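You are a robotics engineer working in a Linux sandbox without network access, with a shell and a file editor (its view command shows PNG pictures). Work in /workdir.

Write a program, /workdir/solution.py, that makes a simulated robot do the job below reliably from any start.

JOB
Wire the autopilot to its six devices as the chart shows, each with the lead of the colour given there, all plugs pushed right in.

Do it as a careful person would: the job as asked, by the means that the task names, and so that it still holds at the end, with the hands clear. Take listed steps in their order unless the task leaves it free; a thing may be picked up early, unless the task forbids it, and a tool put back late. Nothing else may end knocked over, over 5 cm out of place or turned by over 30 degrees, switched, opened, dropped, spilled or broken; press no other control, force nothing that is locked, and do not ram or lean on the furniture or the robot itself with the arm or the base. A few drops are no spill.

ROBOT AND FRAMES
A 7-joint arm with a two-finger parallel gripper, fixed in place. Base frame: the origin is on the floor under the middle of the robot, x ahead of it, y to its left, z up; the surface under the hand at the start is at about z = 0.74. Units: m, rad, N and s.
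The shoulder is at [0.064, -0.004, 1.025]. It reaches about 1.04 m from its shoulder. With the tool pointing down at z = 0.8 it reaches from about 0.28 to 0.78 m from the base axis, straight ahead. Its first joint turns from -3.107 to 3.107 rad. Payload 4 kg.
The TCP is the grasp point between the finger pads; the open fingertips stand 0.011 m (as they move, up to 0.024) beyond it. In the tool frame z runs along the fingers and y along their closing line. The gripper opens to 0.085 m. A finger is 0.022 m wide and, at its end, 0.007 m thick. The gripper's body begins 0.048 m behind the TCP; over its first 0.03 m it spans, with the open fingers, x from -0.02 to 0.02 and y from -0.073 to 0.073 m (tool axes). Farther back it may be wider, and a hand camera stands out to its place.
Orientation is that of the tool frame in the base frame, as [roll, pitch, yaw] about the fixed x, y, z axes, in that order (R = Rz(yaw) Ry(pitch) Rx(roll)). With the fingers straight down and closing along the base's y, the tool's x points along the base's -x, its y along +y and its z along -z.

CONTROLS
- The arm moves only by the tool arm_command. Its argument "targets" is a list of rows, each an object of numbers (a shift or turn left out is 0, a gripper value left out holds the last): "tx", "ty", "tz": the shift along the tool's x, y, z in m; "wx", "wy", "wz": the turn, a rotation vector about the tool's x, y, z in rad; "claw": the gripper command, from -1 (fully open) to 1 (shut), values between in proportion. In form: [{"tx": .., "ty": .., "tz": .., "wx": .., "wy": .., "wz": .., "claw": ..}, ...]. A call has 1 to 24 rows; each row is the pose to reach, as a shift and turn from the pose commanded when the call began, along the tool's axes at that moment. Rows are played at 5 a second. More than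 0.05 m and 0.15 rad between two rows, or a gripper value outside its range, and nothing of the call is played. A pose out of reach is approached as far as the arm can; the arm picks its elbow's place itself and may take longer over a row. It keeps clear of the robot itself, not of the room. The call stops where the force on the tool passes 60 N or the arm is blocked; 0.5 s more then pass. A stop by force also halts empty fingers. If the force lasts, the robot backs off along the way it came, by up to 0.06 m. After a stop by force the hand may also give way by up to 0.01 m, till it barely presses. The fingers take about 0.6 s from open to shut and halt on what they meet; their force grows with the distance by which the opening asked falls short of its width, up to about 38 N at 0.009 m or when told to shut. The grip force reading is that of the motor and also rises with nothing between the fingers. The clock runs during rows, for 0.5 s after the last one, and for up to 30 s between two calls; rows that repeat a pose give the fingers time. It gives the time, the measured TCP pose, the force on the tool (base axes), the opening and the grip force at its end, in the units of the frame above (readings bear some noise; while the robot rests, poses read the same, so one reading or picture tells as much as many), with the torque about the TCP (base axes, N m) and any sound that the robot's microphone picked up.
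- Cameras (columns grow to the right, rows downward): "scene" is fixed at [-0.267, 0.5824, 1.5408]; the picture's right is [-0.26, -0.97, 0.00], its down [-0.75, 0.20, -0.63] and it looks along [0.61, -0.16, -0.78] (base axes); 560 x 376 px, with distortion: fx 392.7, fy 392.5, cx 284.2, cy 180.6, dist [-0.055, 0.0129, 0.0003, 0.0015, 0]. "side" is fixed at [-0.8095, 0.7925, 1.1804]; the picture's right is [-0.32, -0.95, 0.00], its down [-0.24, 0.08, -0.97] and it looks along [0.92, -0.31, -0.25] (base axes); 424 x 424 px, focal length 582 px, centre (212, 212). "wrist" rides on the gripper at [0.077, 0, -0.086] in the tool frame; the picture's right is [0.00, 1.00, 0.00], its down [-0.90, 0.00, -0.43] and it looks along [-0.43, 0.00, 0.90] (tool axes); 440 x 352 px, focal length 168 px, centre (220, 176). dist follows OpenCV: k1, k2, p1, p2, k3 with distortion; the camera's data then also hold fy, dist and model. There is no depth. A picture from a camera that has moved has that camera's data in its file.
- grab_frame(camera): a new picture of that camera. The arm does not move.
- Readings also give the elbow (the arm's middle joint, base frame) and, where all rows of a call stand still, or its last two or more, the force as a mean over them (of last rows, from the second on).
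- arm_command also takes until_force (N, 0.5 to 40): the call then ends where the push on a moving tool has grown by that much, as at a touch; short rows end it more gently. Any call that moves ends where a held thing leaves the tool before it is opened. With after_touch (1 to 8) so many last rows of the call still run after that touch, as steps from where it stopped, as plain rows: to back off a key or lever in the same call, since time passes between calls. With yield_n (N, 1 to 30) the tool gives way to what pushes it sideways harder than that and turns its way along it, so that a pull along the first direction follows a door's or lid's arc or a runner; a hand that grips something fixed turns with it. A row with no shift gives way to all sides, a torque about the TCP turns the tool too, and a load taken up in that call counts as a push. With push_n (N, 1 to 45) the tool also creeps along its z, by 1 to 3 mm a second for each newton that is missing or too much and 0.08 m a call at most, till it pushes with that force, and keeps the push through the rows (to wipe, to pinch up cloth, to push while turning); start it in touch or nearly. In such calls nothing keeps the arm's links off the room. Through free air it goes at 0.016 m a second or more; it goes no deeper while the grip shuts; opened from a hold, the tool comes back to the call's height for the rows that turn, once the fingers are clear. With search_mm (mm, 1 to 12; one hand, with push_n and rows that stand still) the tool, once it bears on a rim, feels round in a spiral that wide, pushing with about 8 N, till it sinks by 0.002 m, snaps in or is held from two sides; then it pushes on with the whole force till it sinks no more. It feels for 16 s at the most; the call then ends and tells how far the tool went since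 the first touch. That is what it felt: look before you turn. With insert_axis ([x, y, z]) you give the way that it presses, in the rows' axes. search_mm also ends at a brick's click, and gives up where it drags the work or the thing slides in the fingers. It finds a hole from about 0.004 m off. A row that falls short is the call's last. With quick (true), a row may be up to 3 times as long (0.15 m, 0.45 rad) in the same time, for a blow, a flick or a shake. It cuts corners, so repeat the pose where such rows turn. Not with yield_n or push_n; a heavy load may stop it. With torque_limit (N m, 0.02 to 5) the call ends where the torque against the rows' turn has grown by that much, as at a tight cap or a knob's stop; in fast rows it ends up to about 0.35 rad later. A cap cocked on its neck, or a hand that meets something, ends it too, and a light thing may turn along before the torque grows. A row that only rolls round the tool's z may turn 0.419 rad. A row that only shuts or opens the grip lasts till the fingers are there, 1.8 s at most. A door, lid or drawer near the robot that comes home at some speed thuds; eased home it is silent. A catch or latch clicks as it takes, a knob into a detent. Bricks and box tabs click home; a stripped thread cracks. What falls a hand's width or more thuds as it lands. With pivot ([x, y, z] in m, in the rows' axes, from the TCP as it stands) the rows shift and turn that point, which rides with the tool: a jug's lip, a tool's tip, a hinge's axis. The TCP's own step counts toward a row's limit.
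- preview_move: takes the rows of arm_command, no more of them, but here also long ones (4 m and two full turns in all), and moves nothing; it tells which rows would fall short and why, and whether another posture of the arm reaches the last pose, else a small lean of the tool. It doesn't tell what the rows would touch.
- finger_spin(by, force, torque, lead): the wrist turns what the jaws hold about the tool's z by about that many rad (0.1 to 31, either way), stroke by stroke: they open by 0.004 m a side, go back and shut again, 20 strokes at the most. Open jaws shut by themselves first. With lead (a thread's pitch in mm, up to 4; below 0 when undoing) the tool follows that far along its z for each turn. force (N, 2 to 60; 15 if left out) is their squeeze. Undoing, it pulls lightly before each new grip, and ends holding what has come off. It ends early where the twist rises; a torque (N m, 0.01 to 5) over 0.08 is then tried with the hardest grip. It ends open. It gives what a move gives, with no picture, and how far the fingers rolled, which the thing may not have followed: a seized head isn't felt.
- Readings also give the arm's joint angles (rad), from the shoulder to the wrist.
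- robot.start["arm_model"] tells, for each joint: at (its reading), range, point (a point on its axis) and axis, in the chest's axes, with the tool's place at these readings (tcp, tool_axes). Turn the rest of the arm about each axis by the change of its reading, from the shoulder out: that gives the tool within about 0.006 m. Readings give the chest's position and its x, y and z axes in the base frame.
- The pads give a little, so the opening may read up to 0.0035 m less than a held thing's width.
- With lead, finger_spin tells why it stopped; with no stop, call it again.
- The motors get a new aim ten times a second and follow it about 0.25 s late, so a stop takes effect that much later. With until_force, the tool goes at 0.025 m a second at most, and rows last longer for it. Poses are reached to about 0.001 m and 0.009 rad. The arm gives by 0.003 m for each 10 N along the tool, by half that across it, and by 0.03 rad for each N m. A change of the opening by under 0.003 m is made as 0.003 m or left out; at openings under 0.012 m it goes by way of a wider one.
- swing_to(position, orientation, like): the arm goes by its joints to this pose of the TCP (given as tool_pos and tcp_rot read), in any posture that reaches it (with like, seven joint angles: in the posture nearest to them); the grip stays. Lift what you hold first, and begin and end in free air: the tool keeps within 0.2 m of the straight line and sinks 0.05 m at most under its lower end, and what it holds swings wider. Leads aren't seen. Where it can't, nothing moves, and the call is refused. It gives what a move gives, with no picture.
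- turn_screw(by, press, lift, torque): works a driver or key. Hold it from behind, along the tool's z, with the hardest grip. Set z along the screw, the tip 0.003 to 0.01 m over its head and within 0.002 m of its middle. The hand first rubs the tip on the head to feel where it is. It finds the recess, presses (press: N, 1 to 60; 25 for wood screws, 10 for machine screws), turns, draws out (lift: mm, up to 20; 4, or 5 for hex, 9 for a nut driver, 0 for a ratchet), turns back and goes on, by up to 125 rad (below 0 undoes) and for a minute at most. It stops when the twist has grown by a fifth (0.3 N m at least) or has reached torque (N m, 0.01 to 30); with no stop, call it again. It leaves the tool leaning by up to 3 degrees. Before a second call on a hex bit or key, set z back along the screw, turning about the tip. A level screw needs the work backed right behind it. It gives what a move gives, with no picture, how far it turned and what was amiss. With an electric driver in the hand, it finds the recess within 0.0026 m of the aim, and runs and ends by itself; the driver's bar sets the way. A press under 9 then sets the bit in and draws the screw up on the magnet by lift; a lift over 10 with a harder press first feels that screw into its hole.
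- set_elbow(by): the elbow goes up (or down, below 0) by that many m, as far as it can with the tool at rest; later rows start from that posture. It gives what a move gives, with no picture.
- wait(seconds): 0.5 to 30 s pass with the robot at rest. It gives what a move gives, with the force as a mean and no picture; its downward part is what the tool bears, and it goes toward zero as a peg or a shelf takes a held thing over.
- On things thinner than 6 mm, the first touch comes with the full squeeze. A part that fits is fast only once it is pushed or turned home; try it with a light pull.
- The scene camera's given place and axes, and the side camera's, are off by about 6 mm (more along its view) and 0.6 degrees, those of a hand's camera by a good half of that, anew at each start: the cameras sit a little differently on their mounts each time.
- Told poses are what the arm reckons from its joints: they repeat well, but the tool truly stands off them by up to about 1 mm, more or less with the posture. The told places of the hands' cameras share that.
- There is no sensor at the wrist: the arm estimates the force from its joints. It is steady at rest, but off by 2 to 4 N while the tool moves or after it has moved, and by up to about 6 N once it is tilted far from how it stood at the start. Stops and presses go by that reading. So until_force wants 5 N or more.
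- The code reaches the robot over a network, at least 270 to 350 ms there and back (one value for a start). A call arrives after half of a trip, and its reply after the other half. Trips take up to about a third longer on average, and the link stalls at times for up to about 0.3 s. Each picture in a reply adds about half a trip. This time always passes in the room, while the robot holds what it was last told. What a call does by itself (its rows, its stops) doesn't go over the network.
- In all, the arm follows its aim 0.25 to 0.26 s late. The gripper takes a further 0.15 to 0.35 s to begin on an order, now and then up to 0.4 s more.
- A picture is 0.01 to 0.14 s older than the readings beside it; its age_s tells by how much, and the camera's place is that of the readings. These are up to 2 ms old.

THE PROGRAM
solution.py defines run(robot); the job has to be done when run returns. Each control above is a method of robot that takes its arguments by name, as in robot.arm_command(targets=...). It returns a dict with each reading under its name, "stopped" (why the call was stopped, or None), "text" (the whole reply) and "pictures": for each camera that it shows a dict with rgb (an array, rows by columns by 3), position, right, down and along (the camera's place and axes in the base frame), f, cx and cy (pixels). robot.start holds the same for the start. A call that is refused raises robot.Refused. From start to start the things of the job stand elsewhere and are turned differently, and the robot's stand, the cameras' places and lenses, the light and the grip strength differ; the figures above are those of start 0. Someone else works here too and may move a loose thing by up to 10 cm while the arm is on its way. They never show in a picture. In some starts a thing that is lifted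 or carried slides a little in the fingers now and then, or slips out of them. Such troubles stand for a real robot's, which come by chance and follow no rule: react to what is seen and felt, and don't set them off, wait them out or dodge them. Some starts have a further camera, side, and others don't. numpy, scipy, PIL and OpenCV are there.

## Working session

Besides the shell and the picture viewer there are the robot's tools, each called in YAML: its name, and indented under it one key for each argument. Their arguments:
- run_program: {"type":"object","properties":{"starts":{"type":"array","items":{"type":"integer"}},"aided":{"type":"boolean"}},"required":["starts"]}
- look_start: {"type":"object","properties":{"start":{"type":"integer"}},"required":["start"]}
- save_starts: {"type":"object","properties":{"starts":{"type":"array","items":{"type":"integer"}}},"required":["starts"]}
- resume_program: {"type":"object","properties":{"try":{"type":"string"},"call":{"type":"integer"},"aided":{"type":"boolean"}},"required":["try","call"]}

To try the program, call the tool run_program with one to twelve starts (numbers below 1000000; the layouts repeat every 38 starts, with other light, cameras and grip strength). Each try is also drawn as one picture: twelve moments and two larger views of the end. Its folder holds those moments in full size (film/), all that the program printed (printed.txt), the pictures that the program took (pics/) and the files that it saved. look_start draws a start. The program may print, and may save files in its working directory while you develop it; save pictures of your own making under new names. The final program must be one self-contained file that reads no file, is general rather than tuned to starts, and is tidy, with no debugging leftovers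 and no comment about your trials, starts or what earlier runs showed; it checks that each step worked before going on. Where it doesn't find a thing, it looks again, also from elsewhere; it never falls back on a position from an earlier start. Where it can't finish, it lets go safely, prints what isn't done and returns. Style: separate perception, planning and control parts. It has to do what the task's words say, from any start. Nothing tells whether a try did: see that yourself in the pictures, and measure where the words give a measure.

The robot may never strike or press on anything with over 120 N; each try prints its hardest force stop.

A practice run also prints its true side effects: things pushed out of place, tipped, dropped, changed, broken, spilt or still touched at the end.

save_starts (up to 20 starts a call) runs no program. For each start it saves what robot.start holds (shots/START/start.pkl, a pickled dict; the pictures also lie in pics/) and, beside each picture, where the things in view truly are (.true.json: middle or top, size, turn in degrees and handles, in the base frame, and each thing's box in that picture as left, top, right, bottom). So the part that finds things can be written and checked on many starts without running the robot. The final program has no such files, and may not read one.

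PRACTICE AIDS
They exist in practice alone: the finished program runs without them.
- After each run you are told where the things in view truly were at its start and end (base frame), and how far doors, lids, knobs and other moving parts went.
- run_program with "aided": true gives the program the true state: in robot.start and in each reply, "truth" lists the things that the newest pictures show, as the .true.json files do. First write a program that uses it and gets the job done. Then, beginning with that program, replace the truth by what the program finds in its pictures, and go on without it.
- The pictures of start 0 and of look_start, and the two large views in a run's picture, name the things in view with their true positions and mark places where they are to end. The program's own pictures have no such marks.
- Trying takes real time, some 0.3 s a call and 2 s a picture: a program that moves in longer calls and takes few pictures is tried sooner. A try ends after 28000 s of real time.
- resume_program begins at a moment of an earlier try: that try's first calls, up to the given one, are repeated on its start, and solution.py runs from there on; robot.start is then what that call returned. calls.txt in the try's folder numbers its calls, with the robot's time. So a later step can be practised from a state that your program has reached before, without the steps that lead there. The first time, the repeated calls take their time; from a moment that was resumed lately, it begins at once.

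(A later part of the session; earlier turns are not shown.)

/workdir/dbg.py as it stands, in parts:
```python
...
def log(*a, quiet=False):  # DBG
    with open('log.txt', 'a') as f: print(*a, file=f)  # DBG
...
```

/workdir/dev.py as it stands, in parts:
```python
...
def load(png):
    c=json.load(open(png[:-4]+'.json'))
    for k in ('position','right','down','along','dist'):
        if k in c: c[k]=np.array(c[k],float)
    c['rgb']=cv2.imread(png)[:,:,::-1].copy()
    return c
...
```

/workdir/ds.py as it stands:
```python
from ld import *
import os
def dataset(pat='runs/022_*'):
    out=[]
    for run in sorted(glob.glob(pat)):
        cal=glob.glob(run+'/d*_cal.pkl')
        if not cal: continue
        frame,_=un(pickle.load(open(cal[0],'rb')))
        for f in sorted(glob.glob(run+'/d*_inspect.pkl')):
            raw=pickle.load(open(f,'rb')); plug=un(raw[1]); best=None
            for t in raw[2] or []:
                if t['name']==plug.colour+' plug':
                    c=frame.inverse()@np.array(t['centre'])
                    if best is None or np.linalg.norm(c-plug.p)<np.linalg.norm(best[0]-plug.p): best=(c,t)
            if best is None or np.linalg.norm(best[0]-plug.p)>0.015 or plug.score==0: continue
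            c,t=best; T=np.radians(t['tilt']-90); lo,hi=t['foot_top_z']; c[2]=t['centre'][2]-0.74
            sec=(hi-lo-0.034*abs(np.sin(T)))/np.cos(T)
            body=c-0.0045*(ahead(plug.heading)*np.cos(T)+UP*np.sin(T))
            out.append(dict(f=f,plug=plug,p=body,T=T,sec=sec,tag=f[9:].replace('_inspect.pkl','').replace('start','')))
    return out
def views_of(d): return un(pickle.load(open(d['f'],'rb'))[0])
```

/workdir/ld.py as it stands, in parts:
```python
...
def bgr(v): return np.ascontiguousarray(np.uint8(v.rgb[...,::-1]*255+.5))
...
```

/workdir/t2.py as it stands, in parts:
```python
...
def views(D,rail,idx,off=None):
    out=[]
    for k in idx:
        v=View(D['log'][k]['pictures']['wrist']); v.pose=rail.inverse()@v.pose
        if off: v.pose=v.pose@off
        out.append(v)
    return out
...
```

run_program:
  starts: [103,106,111,96,100,87,78,48,50,55,60,71]
  aided: false

```text
start 103: the program ran to its end; ended at 1741 s after 897 calls; force stops 0; side effects: none; picture: runs/031_start103/film.png
truly, at the start (base frame, m): blue lead middle [0.261, 0.426, 0.742]; blue plug middle [0.352, 0.497, 0.746], turned -42.0 degrees; blue plug middle [0.32, 0.524, 0.746], turned -39.0 degrees; yellow lead middle [0.346, 0.374, 0.744]; yellow plug middle [0.445, 0.422, 0.747], turned -51.0 degrees; yellow plug middle [0.431, 0.457, 0.746], turned -55.0 degrees; white lead middle [0.174, 0.492, 0.742]; white plug middle [0.27, 0.556, 0.746], turned -46.0 degrees; white plug middle [0.241, 0.586, 0.746], turned -46.0 degrees; green lead middle [0.467, 0.232, 0.742]; green plug middle [0.563, 0.295, 0.746], turned -67.0 degrees; green plug middle [0.58, 0.257, 0.746], turned -67.0 degrees; orange lead middle [0.306, 0.503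, 0.743]; orange plug middle [0.342, 0.606, 0.746], turned -38.0 degrees; orange plug middle [0.385, 0.595, 0.746], turned -30.0 degrees; red lead middle [0.431, 0.371, 0.742]
truly, at the end (base frame, m): blue lead middle [0.303, 0.579, 0.759]; blue plug middle [0.414, 0.592, 0.776], turned 134.0 degrees; blue plug middle [0.277, 0.73, 0.776], turned -45.0 degrees; yellow lead middle [0.355, 0.561, 0.771]; yellow plug middle [0.463, 0.544, 0.776], turned -45.0 degrees; yellow plug middle [0.323, 0.684, 0.776], turned 135.0 degrees; white lead middle [0.353, 0.532, 0.772]; white plug middle [0.369, 0.638, 0.776], turned 135.0 degrees; white plug middle [0.487, 0.52, 0.776], turned -45.0 degrees; green lead middle [0.442, 0.431, 0.757]; green plug middle [0.439, 0.568, 0.776], turned 135.0 degrees; green plug middle [0.581, 0.426, 0.776], turned -46.0 degrees; orange lead middle [0.505, 0.35, 0.756]; orange plug middle [0.535, 0.472, 0.776], turned -45.0 degrees; orange plug middle [0.627, 0.38, 0.776], turned -45.0 degrees; red lead middle [0.526, 0.349, 0.755]
attempts 19

start 106: the program ran to its end; ended at 1511 s after 823 calls; force stops 0; side effects: none; picture: runs/031_start106/film.png
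truly, at the start (base frame, m): blue lead middle [0.135, 0.412, 0.742]; blue plug middle [0.246, 0.441, 0.746], turned -65.0 degrees; blue plug middle [0.229, 0.479, 0.746], turned -65.0 degrees; yellow lead middle [0.349, 0.254, 0.742]; yellow plug middle [0.445, 0.317, 0.746], turned -46.0 degrees; yellow plug middle [0.416, 0.347, 0.746], turned -46.0 degrees; white lead middle [0.157, 0.531, 0.742]; white plug middle [0.27, 0.553, 0.746], turned -68.0 degrees; white plug middle [0.255, 0.592, 0.746], turned -68.0 degrees; green lead middle [0.559, 0.079, 0.742]; green plug middle [0.574, 0.193, 0.746], turned -18.0 degrees; green plug middle [0.614, 0.18, 0.746], turned -18.0 degrees; orange lead middle [0.246, 0.376, 0.742]; orange plug middle [0.334, 0.451, 0.746], turned -60.0 degrees; orange plug middle [0.355, 0.414, 0.746], turned -60.0 degrees; red lead middle [0.471, 0.211, 0.742]
truly, at the end (base frame, m): blue lead middle [0.245, 0.493, 0.768]; blue plug middle [0.242, 0.624, 0.776], turned 136.0 degrees; blue plug middle [0.379, 0.486, 0.776], turned -46.0 degrees; yellow lead middle [0.308, 0.429, 0.761]; yellow plug middle [0.427, 0.438, 0.776], turned -46.0 degrees; yellow plug middle [0.288, 0.578, 0.776], turned -45.0 degrees; white lead middle [0.315, 0.402, 0.76]; white plug middle [0.452, 0.414, 0.776], turned -45.0 degrees; white plug middle [0.334, 0.532, 0.776], turned -45.0 degrees; green lead middle [0.405, 0.35, 0.766]; green plug middle [0.546, 0.32, 0.776], turned -46.0 degrees; green plug middle [0.403, 0.462, 0.776], turned 134.0 degrees; orange lead middle [0.48, 0.251, 0.769]; orange plug middle [0.592, 0.274, 0.776], turned 135.0 degrees; orange plug middle [0.5, 0.366, 0.776], turned -44.0 degrees; red lead middle [0.488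, 0.246, 0.761]
attempts 17

start 111: the program ran to its end; ended at 1632 s after 905 calls; force stops 0; side effects: none; picture: runs/031_start111/film.png
truly, at the start (base frame, m): blue lead middle [0.368, 0.19, 0.742]; blue plug middle [0.462, 0.124, 0.746], turned -114.0 degrees; blue plug middle [0.479, 0.162, 0.746], turned -114.0 degrees; yellow lead middle [0.424, -0.033, 0.742]; yellow plug middle [0.538, -0.053, 0.746], turned -89.0 degrees; yellow plug middle [0.537, -0.011, 0.746], turned -89.0 degrees; white lead middle [0.404, 0.287, 0.742]; white plug middle [0.503, 0.228, 0.746], turned -110.0 degrees; white plug middle [0.518, 0.267, 0.746], turned -110.0 degrees; green lead middle [0.319, -0.238, 0.742]; green plug middle [0.429, -0.271, 0.746], turned -118.0 degrees; green plug middle [0.41, -0.309, 0.746], turned -118.0 degrees; orange lead middle [0.414, 0.077, 0.742]; orange plug middle [0.529, 0.083, 0.746], turned -98.0 degrees; orange plug middle [0.524, 0.041, 0.746], turned -98.0 degrees; red lead middle [0.411, -0.166, 0.742]
truly, at the end (base frame, m): blue lead middle [0.474, 0.146, 0.776]; blue plug middle [0.562, 0.075, 0.776], turned -92.0 degrees; blue plug middle [0.562, 0.27, 0.776], turned 90.0 degrees; yellow lead middle [0.467, 0.101, 0.765]; yellow plug middle [0.562, 0.205, 0.776], turned -89.0 degrees; yellow plug middle [0.562, 0.007, 0.776], turned 89.0 degrees; white lead middle [0.48, 0.065, 0.772]; white plug middle [0.562, 0.14, 0.776], turned -89.0 degrees; white plug middle [0.562, -0.027, 0.776], turned 89.0 degrees; green lead middle [0.474, -0.052, 0.77]; green plug middle [0.562, -0.16, 0.776], turned -90.0 degrees; green plug middle [0.562, 0.041, 0.776], turned 91.0 degrees; orange lead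 middle [0.475, -0.148, 0.769]; orange plug middle [0.562, -0.225, 0.776], turned -90.0 degrees; orange plug middle [0.562, -0.095, 0.776], turned 90.0 degrees; red lead middle [0.477, -0.171, 0.767]
attempts 19

start 96: the program ran to its end; ended at 1568 s after 867 calls; force stops 0; side effects: none; picture: runs/031_start96/film.png
truly, at the start (base frame, m): blue lead middle [0.299, 0.416, 0.744]; blue plug middle [0.36, 0.51, 0.746], turned -21.0 degrees; blue plug middle [0.323, 0.532, 0.746], turned -23.0 degrees; yellow lead middle [0.428, 0.328, 0.742]; yellow plug middle [0.501, 0.417, 0.746], turned -28.0 degrees; yellow plug middle [0.464, 0.437, 0.746], turned -28.0 degrees; white lead middle [0.15, 0.463, 0.742]; white plug middle [0.239, 0.536, 0.746], turned -40.0 degrees; white plug middle [0.207, 0.564, 0.746], turned -40.0 degrees; green lead middle [0.574, 0.187, 0.742]; green plug middle [0.655, 0.268, 0.746], turned -55.0 degrees; green plug middle [0.679, 0.234, 0.746], turned -55.0 degrees; orange lead middle [0.29, 0.377, 0.744]; orange plug middle [0.367, 0.463, 0.747], turned -52.0 degrees; orange plug middle [0.394, 0.428, 0.747], turned -53.0 degrees; red lead middle [0.329, 0.316, 0.742]
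truly, at the end (base frame, m): blue lead middle [0.3, 0.508, 0.764]; blue plug middle [0.277, 0.659, 0.776], turned -45.0 degrees; blue plug middle [0.415, 0.521, 0.776], turned 134.0 degrees; yellow lead middle [0.326, 0.487, 0.767]; yellow plug middle [0.323, 0.613, 0.776], turned 136.0 degrees; yellow plug middle [0.463, 0.473, 0.776], turned -46.0 degrees; white lead middle [0.355, 0.432, 0.758]; white plug middle [0.487, 0.449, 0.776], turned -45.0 degrees; white plug middle [0.369, 0.567, 0.776], turned -44.0 degrees; green lead middle [0.438, 0.357, 0.759]; green plug middle [0.439, 0.497, 0.776], turned -44.0 degrees; green plug middle [0.581, 0.355, 0.776], turned -47.0 degrees; orange lead middle [0.505, 0.28, 0.754]; orange plug middle [0.535, 0.401, 0.776], turned -45.0 degrees; orange plug middle [0.627, 0.309, 0.776], turned -45.0 degrees; red lead middle [0.526, 0.279, 0.757]
attempts 19

start 100: the program ran to its end; ended at 1687 s after 909 calls; force stops 0; side effects: none; picture: runs/031_start100/film.png
truly, at the start (base frame, m): blue lead middle [0.447, 0.395, 0.742]; blue plug middle [0.552, 0.364, 0.746], turned -88.0 degrees; blue plug middle [0.566, 0.405, 0.746], turned -97.0 degrees; yellow lead middle [0.433, 0.117, 0.744]; yellow plug middle [0.548, 0.087, 0.746], turned -96.0 degrees; yellow plug middle [0.543, 0.127, 0.746], turned -92.0 degrees; white lead middle [0.397, 0.408, 0.744]; white plug middle [0.51, 0.433, 0.747], turned -70.0 degrees; white plug middle [0.493, 0.471, 0.746], turned -69.0 degrees; green lead middle [0.439, -0.142, 0.742]; green plug middle [0.519, -0.06, 0.746], turned -55.0 degrees; green plug middle [0.543, -0.094, 0.746], turned -55.0 degrees; orange lead middle [0.458, 0.188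, 0.744]; orange plug middle [0.543, 0.268, 0.746], turned -56.0 degrees; orange plug middle [0.563, 0.232, 0.746], turned -57.0 degrees; red lead middle [0.49, 0.027, 0.742]
truly, at the end (base frame, m): blue lead middle [0.512, 0.373, 0.756]; blue plug middle [0.612, 0.275, 0.776], turned -90.0 degrees; blue plug middle [0.612, 0.47, 0.776], turned -90.0 degrees; yellow lead middle [0.523, 0.281, 0.765]; yellow plug middle [0.612, 0.207, 0.776], turned -91.0 degrees; yellow plug middle [0.612, 0.405, 0.776], turned 90.0 degrees; white lead middle [0.508, 0.256, 0.756]; white plug middle [0.612, 0.173, 0.776], turned -90.0 degrees; white plug middle [0.612, 0.34, 0.776], turned -90.0 degrees; green lead middle [0.513, 0.141, 0.756]; green plug middle [0.612, 0.241, 0.776], turned -90.0 degrees; green plug middle [0.612, 0.04, 0.776], turned -91.0 degrees; orange lead middle [0.507, 0.049, 0.759]; orange plug middle [0.612, -0.025, 0.776], turned -90.0 degrees; orange plug middle [0.612, 0.105, 0.776], turned 90.0 degrees; red lead middle [0.553, 0.015, 0.768]
attempts 21

start 87: the program ran to its end; ended at 2891 s after 1704 calls; force stops 1, the hardest at 72 N; side effects: none; picture: runs/031_start87/film.png
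truly, at the start (base frame, m): blue lead middle [0.124, 0.515, 0.742]; blue plug middle [0.211, 0.59, 0.746], turned -38.0 degrees; blue plug middle [0.178, 0.616, 0.746], turned -39.0 degrees; yellow lead middle [0.222, 0.384, 0.744]; yellow plug middle [0.334, 0.414, 0.746], turned -61.0 degrees; yellow plug middle [0.315, 0.451, 0.747], turned -66.0 degrees; white lead middle [-0.015, 0.623, 0.742]; white plug middle [0.092, 0.668, 0.746], turned -57.0 degrees; white plug middle [0.069, 0.703, 0.746], turned -57.0 degrees; green lead middle [0.373, 0.157, 0.742]; green plug middle [0.437, 0.252, 0.746], turned -45.0 degrees; green plug middle [0.467, 0.223, 0.746], turned -45.0 degrees; orange lead middle [0.22, 0.403, 0.744]; orange plug middle [0.226, 0.517, 0.746], turned -19.0 degrees; orange plug middle [0.268, 0.509, 0.746], turned -12.0 degrees; red lead middle [0.34, 0.298, 0.742]
truly, at the end (base frame, m): blue lead middle [0.134, 0.59, 0.756]; blue plug middle [0.273, 0.592, 0.776], turned -45.0 degrees; blue plug middle [0.136, 0.73, 0.776], turned -45.0 degrees; yellow lead middle [0.236, 0.606, 0.779]; yellow plug middle [0.181, 0.684, 0.776], turned -45.0 degrees; yellow plug middle [0.321, 0.544, 0.776], turned 136.0 degrees; white lead middle [0.22, 0.512, 0.767]; white plug middle [0.228, 0.638, 0.776], turned 136.0 degrees; white plug middle [0.346, 0.52, 0.776], turned -45.0 degrees; green lead middle [0.319, 0.421, 0.763]; green plug middle [0.439, 0.426, 0.776], turned -46.0 degrees; green plug middle [0.297, 0.568, 0.776], turned 135.0 degrees; orange lead middle [0.364, 0.366, 0.765]; orange plug middle [0.394, 0.472, 0.776], turned -45.0 degrees; orange plug middle [0.486, 0.38, 0.776], turned -45.0 degrees; red lead middle [0.395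, 0.354, 0.767]
attempts 43

start 78: the program ran to its end; ended at 1590 s after 837 calls; force stops 0; side effects: none; picture: runs/031_start78/film.png
truly, at the start (base frame, m): blue lead middle [0.131, 0.472, 0.743]; blue plug middle [0.247, 0.483, 0.746], turned -74.0 degrees; blue plug middle [0.233, 0.523, 0.746], turned -75.0 degrees; yellow lead middle [0.341, 0.283, 0.743]; yellow plug middle [0.456, 0.296, 0.746], turned -70.0 degrees; yellow plug middle [0.442, 0.336, 0.746], turned -74.0 degrees; white lead middle [0.186, 0.51, 0.742]; white plug middle [0.301, 0.523, 0.746], turned -73.0 degrees; white plug middle [0.288, 0.564, 0.746], turned -73.0 degrees; green lead middle [0.431, 0.142, 0.742]; green plug middle [0.525, 0.207, 0.746], turned -66.0 degrees; green plug middle [0.542, 0.169, 0.746], turned -66.0 degrees; orange lead middle [0.319, 0.277, 0.745]; orange plug middle [0.355, 0.387, 0.746], turned -32.0 degrees; orange plug middle [0.392, 0.365, 0.747], turned -27.0 degrees; red lead middle [0.499, 0.187, 0.747]
truly, at the end (base frame, m): blue lead middle [0.257, 0.495, 0.766]; blue plug middle [0.242, 0.624, 0.776], turned -44.0 degrees; blue plug middle [0.379, 0.486, 0.776], turned 134.0 degrees; yellow lead middle [0.304, 0.45, 0.767]; yellow plug middle [0.288, 0.578, 0.776], turned -45.0 degrees; yellow plug middle [0.428, 0.438, 0.776], turned -44.0 degrees; white lead middle [0.325, 0.408, 0.768]; white plug middle [0.334, 0.532, 0.776], turned 135.0 degrees; white plug middle [0.452, 0.414, 0.776], turned -45.0 degrees; green lead middle [0.408, 0.322, 0.765]; green plug middle [0.546, 0.32, 0.776], turned 134.0 degrees; green plug middle [0.404, 0.462, 0.776], turned 135.0 degrees; orange lead middle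 [0.465, 0.251, 0.759]; orange plug middle [0.592, 0.274, 0.776], turned -45.0 degrees; orange plug middle [0.5, 0.366, 0.776], turned 135.0 degrees; red lead middle [0.503, 0.265, 0.768]
attempts 19

start 48: the program ran to its end; ended at 1358 s after 726 calls; force stops 0; side effects: none; picture: runs/031_start48/film.png
truly, at the start (base frame, m): blue lead middle [0.159, 0.527, 0.742]; blue plug middle [0.246, 0.603, 0.746], turned -40.0 degrees; blue plug middle [0.213, 0.627, 0.746], turned -34.0 degrees; yellow lead middle [0.263, 0.42, 0.742]; yellow plug middle [0.374, 0.466, 0.746], turned -64.0 degrees; yellow plug middle [0.342, 0.495, 0.746], turned -63.0 degrees; white lead middle [-0.024, 0.594, 0.742]; white plug middle [0.091, 0.609, 0.746], turned -72.0 degrees; white plug middle [0.078, 0.649, 0.746], turned -72.0 degrees; green lead middle [0.487, 0.242, 0.742]; green plug middle [0.499, 0.356, 0.746], turned -16.0 degrees; green plug middle [0.539, 0.344, 0.746], turned -16.0 degrees; orange lead middle [0.207, 0.47, 0.742]; orange plug middle [0.275, 0.562, 0.746], turned -41.0 degrees; orange plug middle [0.301, 0.538, 0.746], turned -50.0 degrees; red lead middle [0.277, 0.292, 0.742]
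truly, at the end (base frame, m): blue lead middle [0.17, 0.626, 0.754]; blue plug middle [0.309, 0.627, 0.776], turned -45.0 degrees; blue plug middle [0.171, 0.765, 0.776], turned -44.0 degrees; yellow lead middle [0.217, 0.578, 0.756]; yellow plug middle [0.357, 0.579, 0.776], turned -46.0 degrees; yellow plug middle [0.217, 0.719, 0.776], turned -44.0 degrees; white lead middle [0.28, 0.548, 0.771]; white plug middle [0.263, 0.673, 0.776], turned 135.0 degrees; white plug middle [0.381, 0.555, 0.776], turned 68.0 degrees; green lead middle [0.341, 0.47, 0.767]; green plug middle [0.475, 0.461, 0.776], turned -45.0 degrees; green plug middle [0.333, 0.602, 0.776], turned 139.0 degrees; orange lead middle [0.405, 0.408, 0.77]; orange plug middle [0.521, 0.415, 0.776], turned 135.0 degrees; orange plug middle [0.429, 0.507, 0.776], turned -44.0 degrees; red lead middle [0.417, 0.386, 0.765]
attempts 16

start 50: the program ran to its end; ended at 2330 s after 1220 calls; force stops 0; side effects: none; picture: runs/031_start50/film.png
truly, at the start (base frame, m): blue lead middle [0.429, 0.382, 0.743]; blue plug middle [0.517, 0.31, 0.746], turned -116.0 degrees; blue plug middle [0.539, 0.346, 0.746], turned -119.0 degrees; yellow lead middle [0.423, 0.123, 0.743]; yellow plug middle [0.498, 0.038, 0.746], turned -125.0 degrees; yellow plug middle [0.526, 0.07, 0.746], turned -125.0 degrees; white lead middle [0.354, 0.404, 0.743]; white plug middle [0.477, 0.424, 0.747], turned -64.0 degrees; white plug middle [0.43, 0.489, 0.746], turned -61.0 degrees; green lead middle [0.412, -0.136, 0.742]; green plug middle [0.521, -0.102, 0.746], turned -83.0 degrees; green plug middle [0.526, -0.144, 0.746], turned -84.0 degrees; orange lead middle [0.405, 0.178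, 0.743]; orange plug middle [0.517, 0.199, 0.746], turned -87.0 degrees; orange plug middle [0.518, 0.157, 0.746], turned -93.0 degrees; red lead middle [0.434, -0.01, 0.742]
truly, at the end (base frame, m): blue lead middle [0.473, 0.317, 0.765]; blue plug middle [0.562, 0.42, 0.776], turned -89.0 degrees; blue plug middle [0.562, 0.225, 0.776], turned 89.0 degrees; yellow lead middle [0.462, 0.252, 0.76]; yellow plug middle [0.562, 0.157, 0.776], turned -89.0 degrees; yellow plug middle [0.562, 0.355, 0.776], turned -89.0 degrees; white lead middle [0.473, 0.223, 0.762]; white plug middle [0.562, 0.29, 0.776], turned 61.0 degrees; white plug middle [0.562, 0.123, 0.776], turned -90.0 degrees; green lead middle [0.469, 0.087, 0.776]; green plug middle [0.562, -0.01, 0.776], turned -90.0 degrees; green plug middle [0.562, 0.191, 0.775], turned 90.0 degrees; orange lead middle [0.457, 0.001, 0.762]; orange plug middle [0.562, -0.075, 0.776], turned 25.0 degrees; orange plug middle [0.562, 0.055, 0.776], turned 90.0 degrees; red lead middle [0.477, -0.017, 0.763]
attempts 29

start 55: the program ran to its end; ended at 1060 s after 583 calls; force stops 0; side effects: none; picture: runs/031_start55/film.png
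truly, at the start (base frame, m): blue lead middle [0.395, -0.315, 0.742]; blue plug middle [0.488, -0.382, 0.746], turned -117.0 degrees; blue plug middle [0.505, -0.344, 0.746], turned -121.0 degrees; yellow lead middle [0.322, -0.496, 0.742]; yellow plug middle [0.412, -0.567, 0.746], turned -118.0 degrees; yellow plug middle [0.432, -0.53, 0.746], turned -118.0 degrees; white lead middle [0.521, -0.264, 0.742]; white plug middle [0.615, -0.333, 0.746], turned -116.0 degrees; white plug middle [0.633, -0.295, 0.746], turned -116.0 degrees; green lead middle [0.072, -0.575, 0.743]; green plug middle [0.189, -0.58, 0.746], turned -102.0 degrees; green plug middle [0.175, -0.62, 0.747], turned -103.0 degrees; orange lead middle [0.45, -0.365, 0.743]; orange plug middle [0.554, -0.425, 0.746], turned -131.0 degrees; orange plug middle [0.517, -0.451, 0.746], turned -123.0 degrees; red lead middle [0.187, -0.626, 0.742]
truly, at the end (base frame, m): blue lead middle [0.52, -0.347, 0.754]; blue plug middle [0.521, -0.486, 0.776], turned -136.0 degrees; blue plug middle [0.659, -0.348, 0.776], turned -134.0 degrees; yellow lead middle [0.473, -0.392, 0.756]; yellow plug middle [0.473, -0.534, 0.776], turned -136.0 degrees; yellow plug middle [0.613, -0.394, 0.776], turned -135.0 degrees; white lead middle [0.442, -0.428, 0.77]; white plug middle [0.567, -0.44, 0.776], turned 45.0 degrees; white plug middle [0.449, -0.558, 0.776], turned -135.0 degrees; green lead middle [0.367, -0.517, 0.767]; green plug middle [0.355, -0.652, 0.776], turned -136.0 degrees; green plug middle [0.497, -0.51, 0.776], turned 46.0 degrees; orange lead middle [0.292, -0.585, 0.769]; orange plug middle [0.309, -0.698, 0.776], turned -135.0 degrees; orange plug middle [0.4, -0.605, 0.776], turned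 46.0 degrees; red lead middle [0.285, -0.6, 0.765]
attempts 12

start 60: the program ran to its end; ended at 1310 s after 680 calls; force stops 0; side effects: none; picture: runs/031_start60/film.png
truly, at the start (base frame, m): blue lead middle [0.213, 0.505, 0.742]; blue plug middle [0.308, 0.569, 0.746], turned -46.0 degrees; blue plug middle [0.279, 0.599, 0.746], turned -46.0 degrees; yellow lead middle [0.367, 0.379, 0.742]; yellow plug middle [0.456, 0.452, 0.746], turned -38.0 degrees; yellow plug middle [0.424, 0.478, 0.746], turned -37.0 degrees; white lead middle [0.264, 0.624, 0.742]; white plug middle [0.363, 0.62, 0.746], turned -23.0 degrees; white plug middle [0.324, 0.636, 0.746], turned -23.0 degrees; green lead middle [0.589, 0.148, 0.742]; green plug middle [0.59, 0.263, 0.746], turned -11.0 degrees; green plug middle [0.631, 0.255, 0.746], turned -11.0 degrees; orange lead middle [0.394, 0.425, 0.743]; orange plug middle [0.45, 0.526, 0.746], turned -40.0 degrees; orange plug middle [0.482, 0.499, 0.746], turned -40.0 degrees; red lead middle [0.457, 0.353, 0.742]
truly, at the end (base frame, m): blue lead middle [0.295, 0.602, 0.77]; blue plug middle [0.277, 0.73, 0.776], turned -45.0 degrees; blue plug middle [0.415, 0.592, 0.776], turned 134.0 degrees; yellow lead middle [0.322, 0.55, 0.768]; yellow plug middle [0.323, 0.684, 0.777], turned 135.0 degrees; yellow plug middle [0.463, 0.544, 0.776], turned -45.0 degrees; white lead middle [0.341, 0.551, 0.759]; white plug middle [0.487, 0.52, 0.776], turned -45.0 degrees; white plug middle [0.369, 0.638, 0.776], turned -45.0 degrees; green lead middle [0.438, 0.429, 0.766]; green plug middle [0.438, 0.567, 0.776], turned -46.0 degrees; green plug middle [0.581, 0.426, 0.776], turned -45.0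 degrees; orange lead middle [0.514, 0.368, 0.771]; orange plug middle [0.627, 0.38, 0.776], turned 135.0 degrees; orange plug middle [0.535, 0.472, 0.776], turned -44.0 degrees; red lead middle [0.521, 0.351, 0.768]
attempts 14

start 71: the program ran to its end; ended at 1122 s after 609 calls; force stops 0; side effects: none; picture: runs/031_start71/film.png
truly, at the start (base frame, m): blue lead middle [0.129, 0.505, 0.742]; blue plug middle [0.233, 0.546, 0.746], turned -66.0 degrees; blue plug middle [0.215, 0.585, 0.746], turned -66.0 degrees; yellow lead middle [0.34, 0.409, 0.743]; yellow plug middle [0.448, 0.454, 0.746], turned -58.0 degrees; yellow plug middle [0.422, 0.487, 0.746], turned -56.0 degrees; white lead middle [0.044, 0.499, 0.742]; white plug middle [0.141, 0.562, 0.746], turned -47.0 degrees; white plug middle [0.112, 0.592, 0.746], turned -47.0 degrees; green lead middle [0.467, 0.198, 0.742]; green plug middle [0.511, 0.304, 0.746], turned -33.0 degrees; green plug middle [0.546, 0.282, 0.746], turned -33.0 degrees; orange lead middle [0.263, 0.408, 0.744]; orange plug middle [0.3, 0.52, 0.746], turned -26.0 degrees; orange plug middle [0.331, 0.496, 0.746], turned -28.0 degrees; red lead middle [0.372, 0.279, 0.742]
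truly, at the end (base frame, m): blue lead middle [0.214, 0.6, 0.762]; blue plug middle [0.206, 0.73, 0.776], turned -45.0 degrees; blue plug middle [0.344, 0.592, 0.776], turned 134.0 degrees; yellow lead middle [0.252, 0.543, 0.757]; yellow plug middle [0.392, 0.544, 0.776], turned -46.0 degrees; yellow plug middle [0.252, 0.684, 0.776], turned -44.0 degrees; white lead middle [0.28, 0.507, 0.759]; white plug middle [0.416, 0.52, 0.776], turned -45.0 degrees; white plug middle [0.298, 0.637, 0.776], turned -45.0 degrees; green lead middle [0.371, 0.424, 0.761]; green plug middle [0.368, 0.568, 0.776], turned -45.0 degrees; green plug middle [0.51, 0.426, 0.776], turned -46.0 degrees; orange lead middle [0.443, 0.392, 0.762]; orange plug middle [0.464, 0.472, 0.777], turned 52.0 degrees; orange plug middle [0.556, 0.38, 0.776], turned 135.0 degrees; red lead middle [0.454, 0.358, 0.763]
attempts 12
```

```bash
cd /workdir; python3 lg.py 031; python3 lg.py 031_start87 f | cut -c1-240; for r in runs/031_*; do echo $r $(grep '^final' $r/log.txt | tail -1 | tr -d "'(){}" | sed 's/, 0\.[0-9]*//g'); done
```

```text
031_start100 ........rg.SU.rmg.a. 1569s attempts 21
031_start103 ..r......rg.SU.rg.. 1661s attempts 19
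031_start106 ........r.SU.r.. 1402s attempts 17
031_start111 ..........rg.SUaSU. 1553s attempts 19
031_start48 ..........r.aa. 1241s attempts 16
031_start50 .a..aaeUSUaaaUaa..a.r..r.a... 2251s attempts 29
031_start55 ............ 987s attempts 12
031_start60 ....r......r.. 1229s attempts 14
031_start71 ......2....5 1010s attempts 12
031_start78 .....a...rr4.ggg.a. 1507s attempts 19
031_start87 .....p.BgB..Bgt..ggmggmBeepUpppUa.eggtgr.. 2782s attempts 43
031_start96 ..........r.gaSUSU. 1497s attempts 19
031_start87 .....p.BgB..Bgt..ggmggmBeepUpppUa.eggtgr.. 2782s attempts 43
   483s orangeB #24 -51,-57,6 h1.7 f103.2 cord60 3.4 gap2.2 pull 0,-90
   594s yellowA L(-40,-210 < c0.0) #30 22,-243,6 h2.2 f0.0 gap16.6 F HELD 30,-237,358 F0,4,-6 put back 0.017 lag [ -1.27   4.27  -1.19 -12.39   0 STOP:None [ -1.12   3.92  -1.51 -12.28   0.45 -14.15] [ 0.12  0.5 HELD 26,-242,295 F0,-1,2
   683s yellowA L(0,-200 < c0.4) #33 179,-172,10 h-2.6 p-17 f105.2 b0.8 #34 8,-150,11 h-0.6 f2.5 gap12.9
   726s yellowA L(-10,-180 < c0.0) #37 177,-169,11 h-2.6 p-25 f107.7 b1.0 #38 11,-151,11 h-0.6 f6.5 body-8 0.6 gap13.3 F HELD 16,-148,392 F1,2,-4 put back 0.0129
   989s yellowA L(-180,-210 > c0.4) #49 184,-148,6 h-1.6 s0.00 f105.5 b0.5 #50 11,-157,6 h-0.9 s0.00 f103.3 cord50 2.5 gap1.9 F HELD 9,-206,324 F1,2,-7 put back 0.0019
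   1069s yellowA L(-220,-210 > c0.6) #52 15,-166,6 h0.1 f0.0 gap13.3
   1102s yellowA L(20,-170 < c0.3) #55 132,-132,6 h2.3 s0.00 f106.6 b1.0 #56 16,-168,6 h0.1 s0.00 f103.8 cord0 21.5 F touched 12
   1318s yellowA L(30,-160 < c0.1) #66 118,-179,9 h0.6 f2.7 gap13.3
   1349s yellowA L(-220,-210 > c0.6) #69 117,-179,10 h0.7 f6.5 #70 127,-118,6 h0.8 s0.00 f109.8 b1.0 follow follow firm 6.5 gap13.3
   1402s yellowA L(20,-170 < c0.5) #75 118,-121,6 h-1.8 s0.00 f118.6 b0.8 #76 115,-174,10 h0.6 f8.5 follow follow firm 8.5 again 3,6 s0.61
   1448s yellowA L(-220,-210 > c0.6) #81 113,-166,6 h0.7 f0.9 gap12.9
   1480s yellowA L(-220,-210 > c0.6) #84 122,-105,6 h3.0 s0.00 f224.8 b1.0 #85 113,-157,10 h0.7 f4.0 firm 4.0 gap13.3
   1520s yellowA L(-220,-210 > c0.6) #88 112,-158,10 h0.7 f8.4 follow follow firm 8.4 again 6,7 s0.26
   1559s yellowA L(-220,-210 > c0.6) #93 120,-98,6 h0.8 s0.00 f118.7 b1.0 lag [-22.56 -18.82   3.94  46.85 -42 STOP:None [-22.22 -18.47   3.8   45.83 -41.11  44.05] [ 0.3   0.6 lag [ 27.53  21.06  -7.07 -42.32  39 STOP:None [ 27.66  21.2   
   1657s orangeB #101 148,-119,6 h-2.8 s0.00 f125.1 b1.0 follow follow cord165 7.6 gap0.0
   1716s orangeB #105 141,-68,6 h1.5 s0.00 f121.3 b1.0 follow follow cord70 10.8 gap0.0
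   1774s orangeB #109 128,-31,10 h0.1 f12.8 b1.0 follow follow cord115 7.2 gap1.9 pull 0,-150 F HELD 210,-47,58 F2,-2,-5
   1823s orangeB L(0,-200 > c0.0)  pop unplug [-1.27 -0.43 -1.4 ] 0.0133 before | 3.8/6 5.9/12 11.5/25 OK
   1923s orangeB STOP:stopped in row 5: the arm was blocked; the commanded pose is lag [ 6.39 -6.31 -3.29 13.85 13.08 1 STOP:None [ 6.31 -5.96 -3.38 13.85 13.08 13.38] [-0.02  0.94 -1.1 #115 154,-144,6 h-3.1 s0.00 f119.2 b1.0 cord65 2.7 gap
   1969s orangeB #118 159,-124,6 h-0.2 s0.46 f19.7 b1.0 cord45 4.2 gap1.9 pull -100,-40 F HELD 89,-187,68 F2,3,-1
   2022s orangeB #121 112,-188,6 h2.4 s0.00 f117.2 follow follow cord215 6.1 gap1.5 pull 100,10 F HELD 48,-90,65 F-6,1,1
   2080s orangeB L(40,-210 > c0.0)  pop unplug [-1.35  1.48 -1.2 ] 0.0133 before | 2.5/10 4.0/16 8.9/30 OK
   2176s orangeB #128 70,-110,6 h-0.1 f19.2 b1.0 body-8 1.5 gap13.3 to 20,-140 h-0.1
   2275s yellowA L(-40,-210 < c0.0) #135 67,-129,6 h2.3 s0.00 f108.5 b0.2 #136 117,-99,6 h-1.0 f21.0 b1.0 follow follow cord0 8.8 gap0.0
   2342s yellowA L(-40,-210 < c0.0) #140 119,-97,6 h-1.0 s0.57 f22.3 b1.0 #141 44,-105,15 h1.5 p-7 f8.5 b1.0 follow follow firm 8.5 gap13.3
   2405s yellowA L(-40,-210 < c0.0) #146 119,-98,7 h-1.0 p-2 f23.9 b1.0 #147 44,-107,15 h1.6 p-9 f12.5 b1.0 follow follow firm 12.5 gap13.3
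   2469s yellowA L(-40,-210 < c0.0) #152 119,-98,7 h-1.0 p-4 f24.7 b1.0 follow follow firm 24.7 F touched 5
   2515s yellowA L(-40,-210 < c0.0) #157 112,-80,6 h-0.8 f23.0 b1.0 #158 45,-104,12 h1.5 f16.5 b1.0 follow follow firm 16.5 gap13.3
   2579s yellowA L(-40,-210 < c0.0) #163 113,-80,6 h-0.8 f23.6 b1.0 #164 114,-79,6 h-0.8 s0.59 f25.4 b1.0 cord40 2.9 gap1.9
   2782s yellowB #170 -84,-187,6 h-0.1 f0.3 b1.0 press True 0.017 ! felt port B 0.85 True OK
runs/031_start100 final EED: -0.6, t F: 1.8, DIO: 1.3, t B: 1.0, ZER: -1.4, t D: -0.5, GPS: -1.0, t A: 0.1, t C: 1.0, VER: -0.2, t E: 1.2, WER: 0.6
runs/031_start103 final WER: 0.7, t E: 0.6, t F: 1.0, EED: -1.1, t B: 0.5, DIO: 0.7, t D: -0.2, ZER: -1.5, t A: 0.6, GPS: -0.7, VER: 0.6, t C: 1.0
runs/031_start106 final t F: 1.0, EED: -1.1, DIO: 1.0, t B: 0.8, t D: -0.6, ZER: 0.5, t A: 0.5, GPS: -1.2, t C: 0.5, VER: 0.1, WER: 0.6, t E: 0.8
runs/031_start111 final VER: 2.1, t C: 1.4, WER: -0.1, t E: 0.8, EED: -1.7, t F: 0.7, DIO: 0.9, t B: 1.1, ZER: 1.6, t D: 0.8, t A: 1.3, GPS: 1.5
runs/031_start48 final t F: 0.3, EED: -2.0, GPS: -0.1, t A: 0.6, VER: 1.1, t C: 0.8, DIO: 0.3, t B: 0.4, WER: -0.4, t E: 0.1, ZER: -0.1, t D: -1.3
runs/031_start50 final GPS: -0.7, t A: 0.0, t D: -1.2, ZER: -0.3, t C: -0.1, VER: -0.7, WER: -0.9, t E: 0.4, EED: -1.6, t F: 0.3, DIO: 0.7, t B: 0.1
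runs/031_start55 final GPS: 2.4, t A: 1.8, VER: 2.4, t C: 1.2, WER: -0.6, t E: 1.1, DIO: 0.1, t B: 1.5, EED: -2.3, t F: 0.4, t D: -0.3, ZER: 0.9
runs/031_start60 final t F: -0.0, EED: -2.2, GPS: -0.1, t A: 1.2, WER: -0.7, t E: 0.1, t B: -1.0, DIO: -0.1, ZER: 0.0, t D: -1.2, t C: 0.8, VER: 1.0
runs/031_start71 final GPS: -2.0, t A: -1.5, t C: -0.4, VER: -1.2, WER: 0.4, t E: -2.0, EED: -1.3, t F: 1.0, DIO: 0.2, t B: -0.1, ZER: -2.2, t D: -1.5
runs/031_start78 final GPS: -0.4, t A: 0.7, EED: 0.7, t F: 1.3, t D: -0.7, ZER: -1.5, t C: 0.9, VER: -0.4, WER: 2.6, t E: 0.7, DIO: 0.6, t B: 0.8
runs/031_start87 final GPS: -1.2, t A: 0.4, t E: 0.8, WER: 0.1, t D: -0.5, ZER: -0.4, DIO: 0.5, t B: 0.3, EED: 0.3, t F: 0.4, VER: -0.0, t C: 0.7
runs/031_start96 final EED: -0.7, t F: 1.1, t C: 0.8, VER: 0.3, t B: 1.2, DIO: 1.5, WER: 0.7, t E: 0.7, t D: -0.3, ZER: -0.6, t A: 0.1, GPS: -0.5
```

```bash
cd /workdir && python3 - <<'E'
t=open('runs/031_start87/log.txt').read().split('== ')
for b in t:
    if b.startswith(('594s','1559s','1923s','989s')): print('\n'.join(l[:210] for l in b.splitlines() if not l.startswith(('   blue','   green','   red','   white','  sockets'))));print()
E
cat > t54.py <<'E'
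from ds import *
run=sys.argv[1]; ims=[]
for n in map(int,sys.argv[2:]):
    x=load(run,n); views=x if isinstance(x[0],View) else x[0]
    im=bgr(views[1])[:300].copy(); cv2.putText(im,str(n),(5,20),0,.6,(0,0,0),2); ims.append(im)
while len(ims)%3: ims.append(ims[0]*0)
cv2.imwrite('v/a.png',np.vstack([np.hstack(ims[k:k+3]) for k in range(0,len(ims),3)]))
E
ls runs/031_start87 | grep survey | tr '\n' ' '
```

```text
594s yellow 2 0
  landing [ -40.   -210.     -1.57] 0.0
      [d030_inspect]
inspect [  22.23 -243.2     6.5 ] h 2.24 p 0.0 sc 0.8 
grasp 0.0 burden 0.0
take firm 0.0
  elbow 1.05 0.74 [ 0.29  0.77 -1.16  2.03 -2.33 -0.88  0.58]
  again [-0.63  0.33  0.  ] 0.01 0.73
      [d031_again]
  gap 0.0166
  stop stopped in row 3: the force on the tool changed by as much as was asked; the commanded pose now lies on the row's line, as far along as the tool got [  0.08  -2.86   6.97   2.08  -6.54 -34.13] [ 0.08  0.
  held back [  29.7  -236.58  357.79] [ 0.42  3.82 -6.2 ]
  put back 0.017
  lag [ -1.27   4.27  -1.19 -12.39   0.45 -15.14] [ 0.13  0.54 -1.55  1.75 -2.64 -1.3   0.32]
  stop None [ -1.12   3.92  -1.51 -12.28   0.45 -14.15] [ 0.12  0.54 -1.55  1.75 -2.64 -1.31  0.32]
  held back [  25.89 -242.39  294.99] [ 0.43 -0.85  1.6 ]
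  come down [  27.94 -238.92  328.94]
      [d032_survey]
   yellow [(array([  10.29, -148.49]), -0.69, 0.64), (array([ 178.61, -171.2 ]), -2.59, 0.57)]

989s yellow 2 4
  landing [-180.   -210.      1.57] 0.4
      [d049_inspect]
inspect [ 184.03 -148.31    6.5 ] h -1.64 p 0.0 sc 0.0 
grasp 105.5 burden 0.5
      [d050_inspect]
inspect [  10.6  -157.38    6.5 ] h -0.88 p 0.0 sc 0.0 
grasp 103.3 burden 0.0
take cord50 2.5
  gap 0.0019
  stop stopped in row 2: the force on the tool changed by as much as was asked; the commanded pose now lies on the row's line, as far along as the tool got [  0.42  -3.33   4.98   6.32   0.65 -11.49] [ 0.33  0.
  held back [   9.33 -205.71  323.96] [ 0.92  1.63 -6.6 ]
  put back 0.0019
      [d051_survey]
   yellow [(array([  15.69, -167.66]), 0.13, 0.64), (array([ 131.72, -132.41]), 2.31, 0.46)]

1559s yellow 2 18
  landing [-220.   -210.      1.57] 0.6
      [d093_inspect]
inspect [119.69 -97.57   6.5 ] h 0.85 p 0.0 sc 0.0 
grasp 118.7 burden 1.0
  lag [-22.56 -18.82   3.94  46.85 -42.09  44.09] [ 0.3   0.66 -0.92  2.05 -2.19 -0.76 -1.08]
  stop None [-22.22 -18.47   3.8   45.83 -41.11  44.05] [ 0.3   0.66 -0.92  2.05 -2.19 -0.76 -1.08]
  lag [ 27.53  21.06  -7.07 -42.32  39.88 -45.58] [ 0.57  0.81 -0.98  1.78 -2.3  -0.94 -1.06]
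  stop None [ 27.66  21.2   -7.18 -42.28  37.86 -44.61] [ 0.57  0.81 -0.98  1.78 -2.3  -0.94 -1.06]
      [d094_inspect]
inspect [ 112.81 -146.78    6.5 ] h 0.92 p 0.0 sc 0.0 
grasp 107.6 burden 1.0
      [d095_follow]
      [d096_follow]
take cord25 4.2
  gap 0.0022
  stop stopped in row 2: the force on the tool changed by as much as was asked; the commanded pose now lies on the row's line, as far along as the tool got [-3.25  1.63  7.3  -0.67  0.3  -0.59] [ 0.44  0.71 -0.
  held back [ 132.54 -147.82   50.43] [-2.48  2.89 -1.6 ]
  put back 0.0022
  elbow 0.44 0.72 [ 0.28  0.9  -0.98  2.14 -1.64 -0.76 -1.54]
  stop stopped in row 2: the force on the tool changed by as much as was asked; the commanded pose now lies on the row's line, as far along as the tool got [-2.7   1.73 17.47  3.7   4.51  3.46] [ 0.23  0.81 -1.
  held back [ 132.77 -154.11   77.23] [-1.57  4.66 -3.9 ]
  ~ ['heard: pop'] False
  stop stopped in row 6: the force on the tool passed its limit at 72 N (the readings are from after the stop); the commanded pose is now the measured one [12.28 22.36 36.73 65.62 21.36 10.79] [ 0.11  0.86 -1.2
  lag [  1.3   -0.7   -6.11 -19.85  -6.98  -2.54] [ 1.11  1.   -1.09  1.03 -2.21 -1.46 -1.2 ]
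  stop None [  1.14  -0.84  -6.3  -20.85  -6.97  -2.54] [ 1.11  1.   -1.09  1.03 -2.21 -1.45 -1.2 ]
      [d097_survey]
      [d098_final]
! doubt port F 0.1 0.06
  press False 0.0
! felt port F 0.06 False
      [d099_final]
! doubt RADIO 0.32 0.76
      [d100_survey]
   orange [(array([ 148.  , -118.79]), -2.79, 0.0)]
   yellow [(array([ 109.98, -102.52]), 0.24, 0.57)]

1923s orange 1 0
  stop stopped in row 5: the arm was blocked; the commanded pose is now the measured one [ -28.4    40.39   -0.03 -136.18  -86.32  -44.84] [ 0.11  0.87 -1.2   1.99 -2.06 -0.82 -1.02]
  lag [ 6.39 -6.31 -3.29 13.85 13.08 13.38] [-0.02  0.94 -1.15  1.73 -2.13 -1.07 -0.69]
  stop None [ 6.31 -5.96 -3.38 13.85 13.08 13.38] [-0.02  0.94 -1.15  1.73 -2.13 -1.07 -0.69]
      [d115_inspect]
inspect [ 154.07 -143.6     6.5 ] h -3.13 p 0.0 sc 0.0 
grasp 119.2 burden 1.0
take cord65 2.7
  gap 0.003
  pull [ 120. -140.    0.]
  stop stopped in row 1: the force on the tool changed by as much as was asked; the commanded pose now lies on the row's line, as far along as the tool got [-12.44  28.38  -0.49  -7.38  -4.99  -3.42] [ 0.3   1.
  held back [164.66 -73.57  37.72] [-1.56  0.99 -0.7 ]
      [d116_survey]
      [d117_survey]
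   orange [(array([ 157.  , -113.07]), -0.17, 0.4)]
   yellow [(array([121.35, -96.01]), -0.59, 0.51), (array([  95.53, -115.64]), 1.87, 0.48)]

d003_survey.pkl d007_survey.pkl d011_survey.pkl d015_survey.pkl d019_survey.pkl d023_survey.pkl d025_survey.pkl d029_survey.pkl d032_survey.pkl d036_survey.pkl d040_survey.pkl d044_survey.pkl d048_survey.pkl d051_survey.pkl d054_survey.pkl d057_survey.pkl d061_survey.pkl d065_survey.pkl d068_survey.pkl d074_survey.pkl d080_survey.pkl d083_survey.pkl d087_survey.pkl d092_survey.pkl d097_survey.pkl d100_survey.pkl d104_survey.pkl d108_survey.pkl d112_survey.pkl d114_survey.pkl d116_survey.pkl d117_survey.pkl d119_survey.pkl d120_survey.pkl d124_survey.pkl d125_survey.pkl d127_survey.pkl d130_survey.pkl d134_survey.pkl d139_survey.pkl d145_survey.pkl d151_survey.pkl d156_survey.pkl d162_survey.pkl d165_survey.pkl d169_survey.pkl d173_survey.pkl d176_survey.pkl 
```

```bash
cd /workdir && python3 t54.py 031_start87 29 32 49 69 92 94 97 100 116
```

```text
(no output)
```

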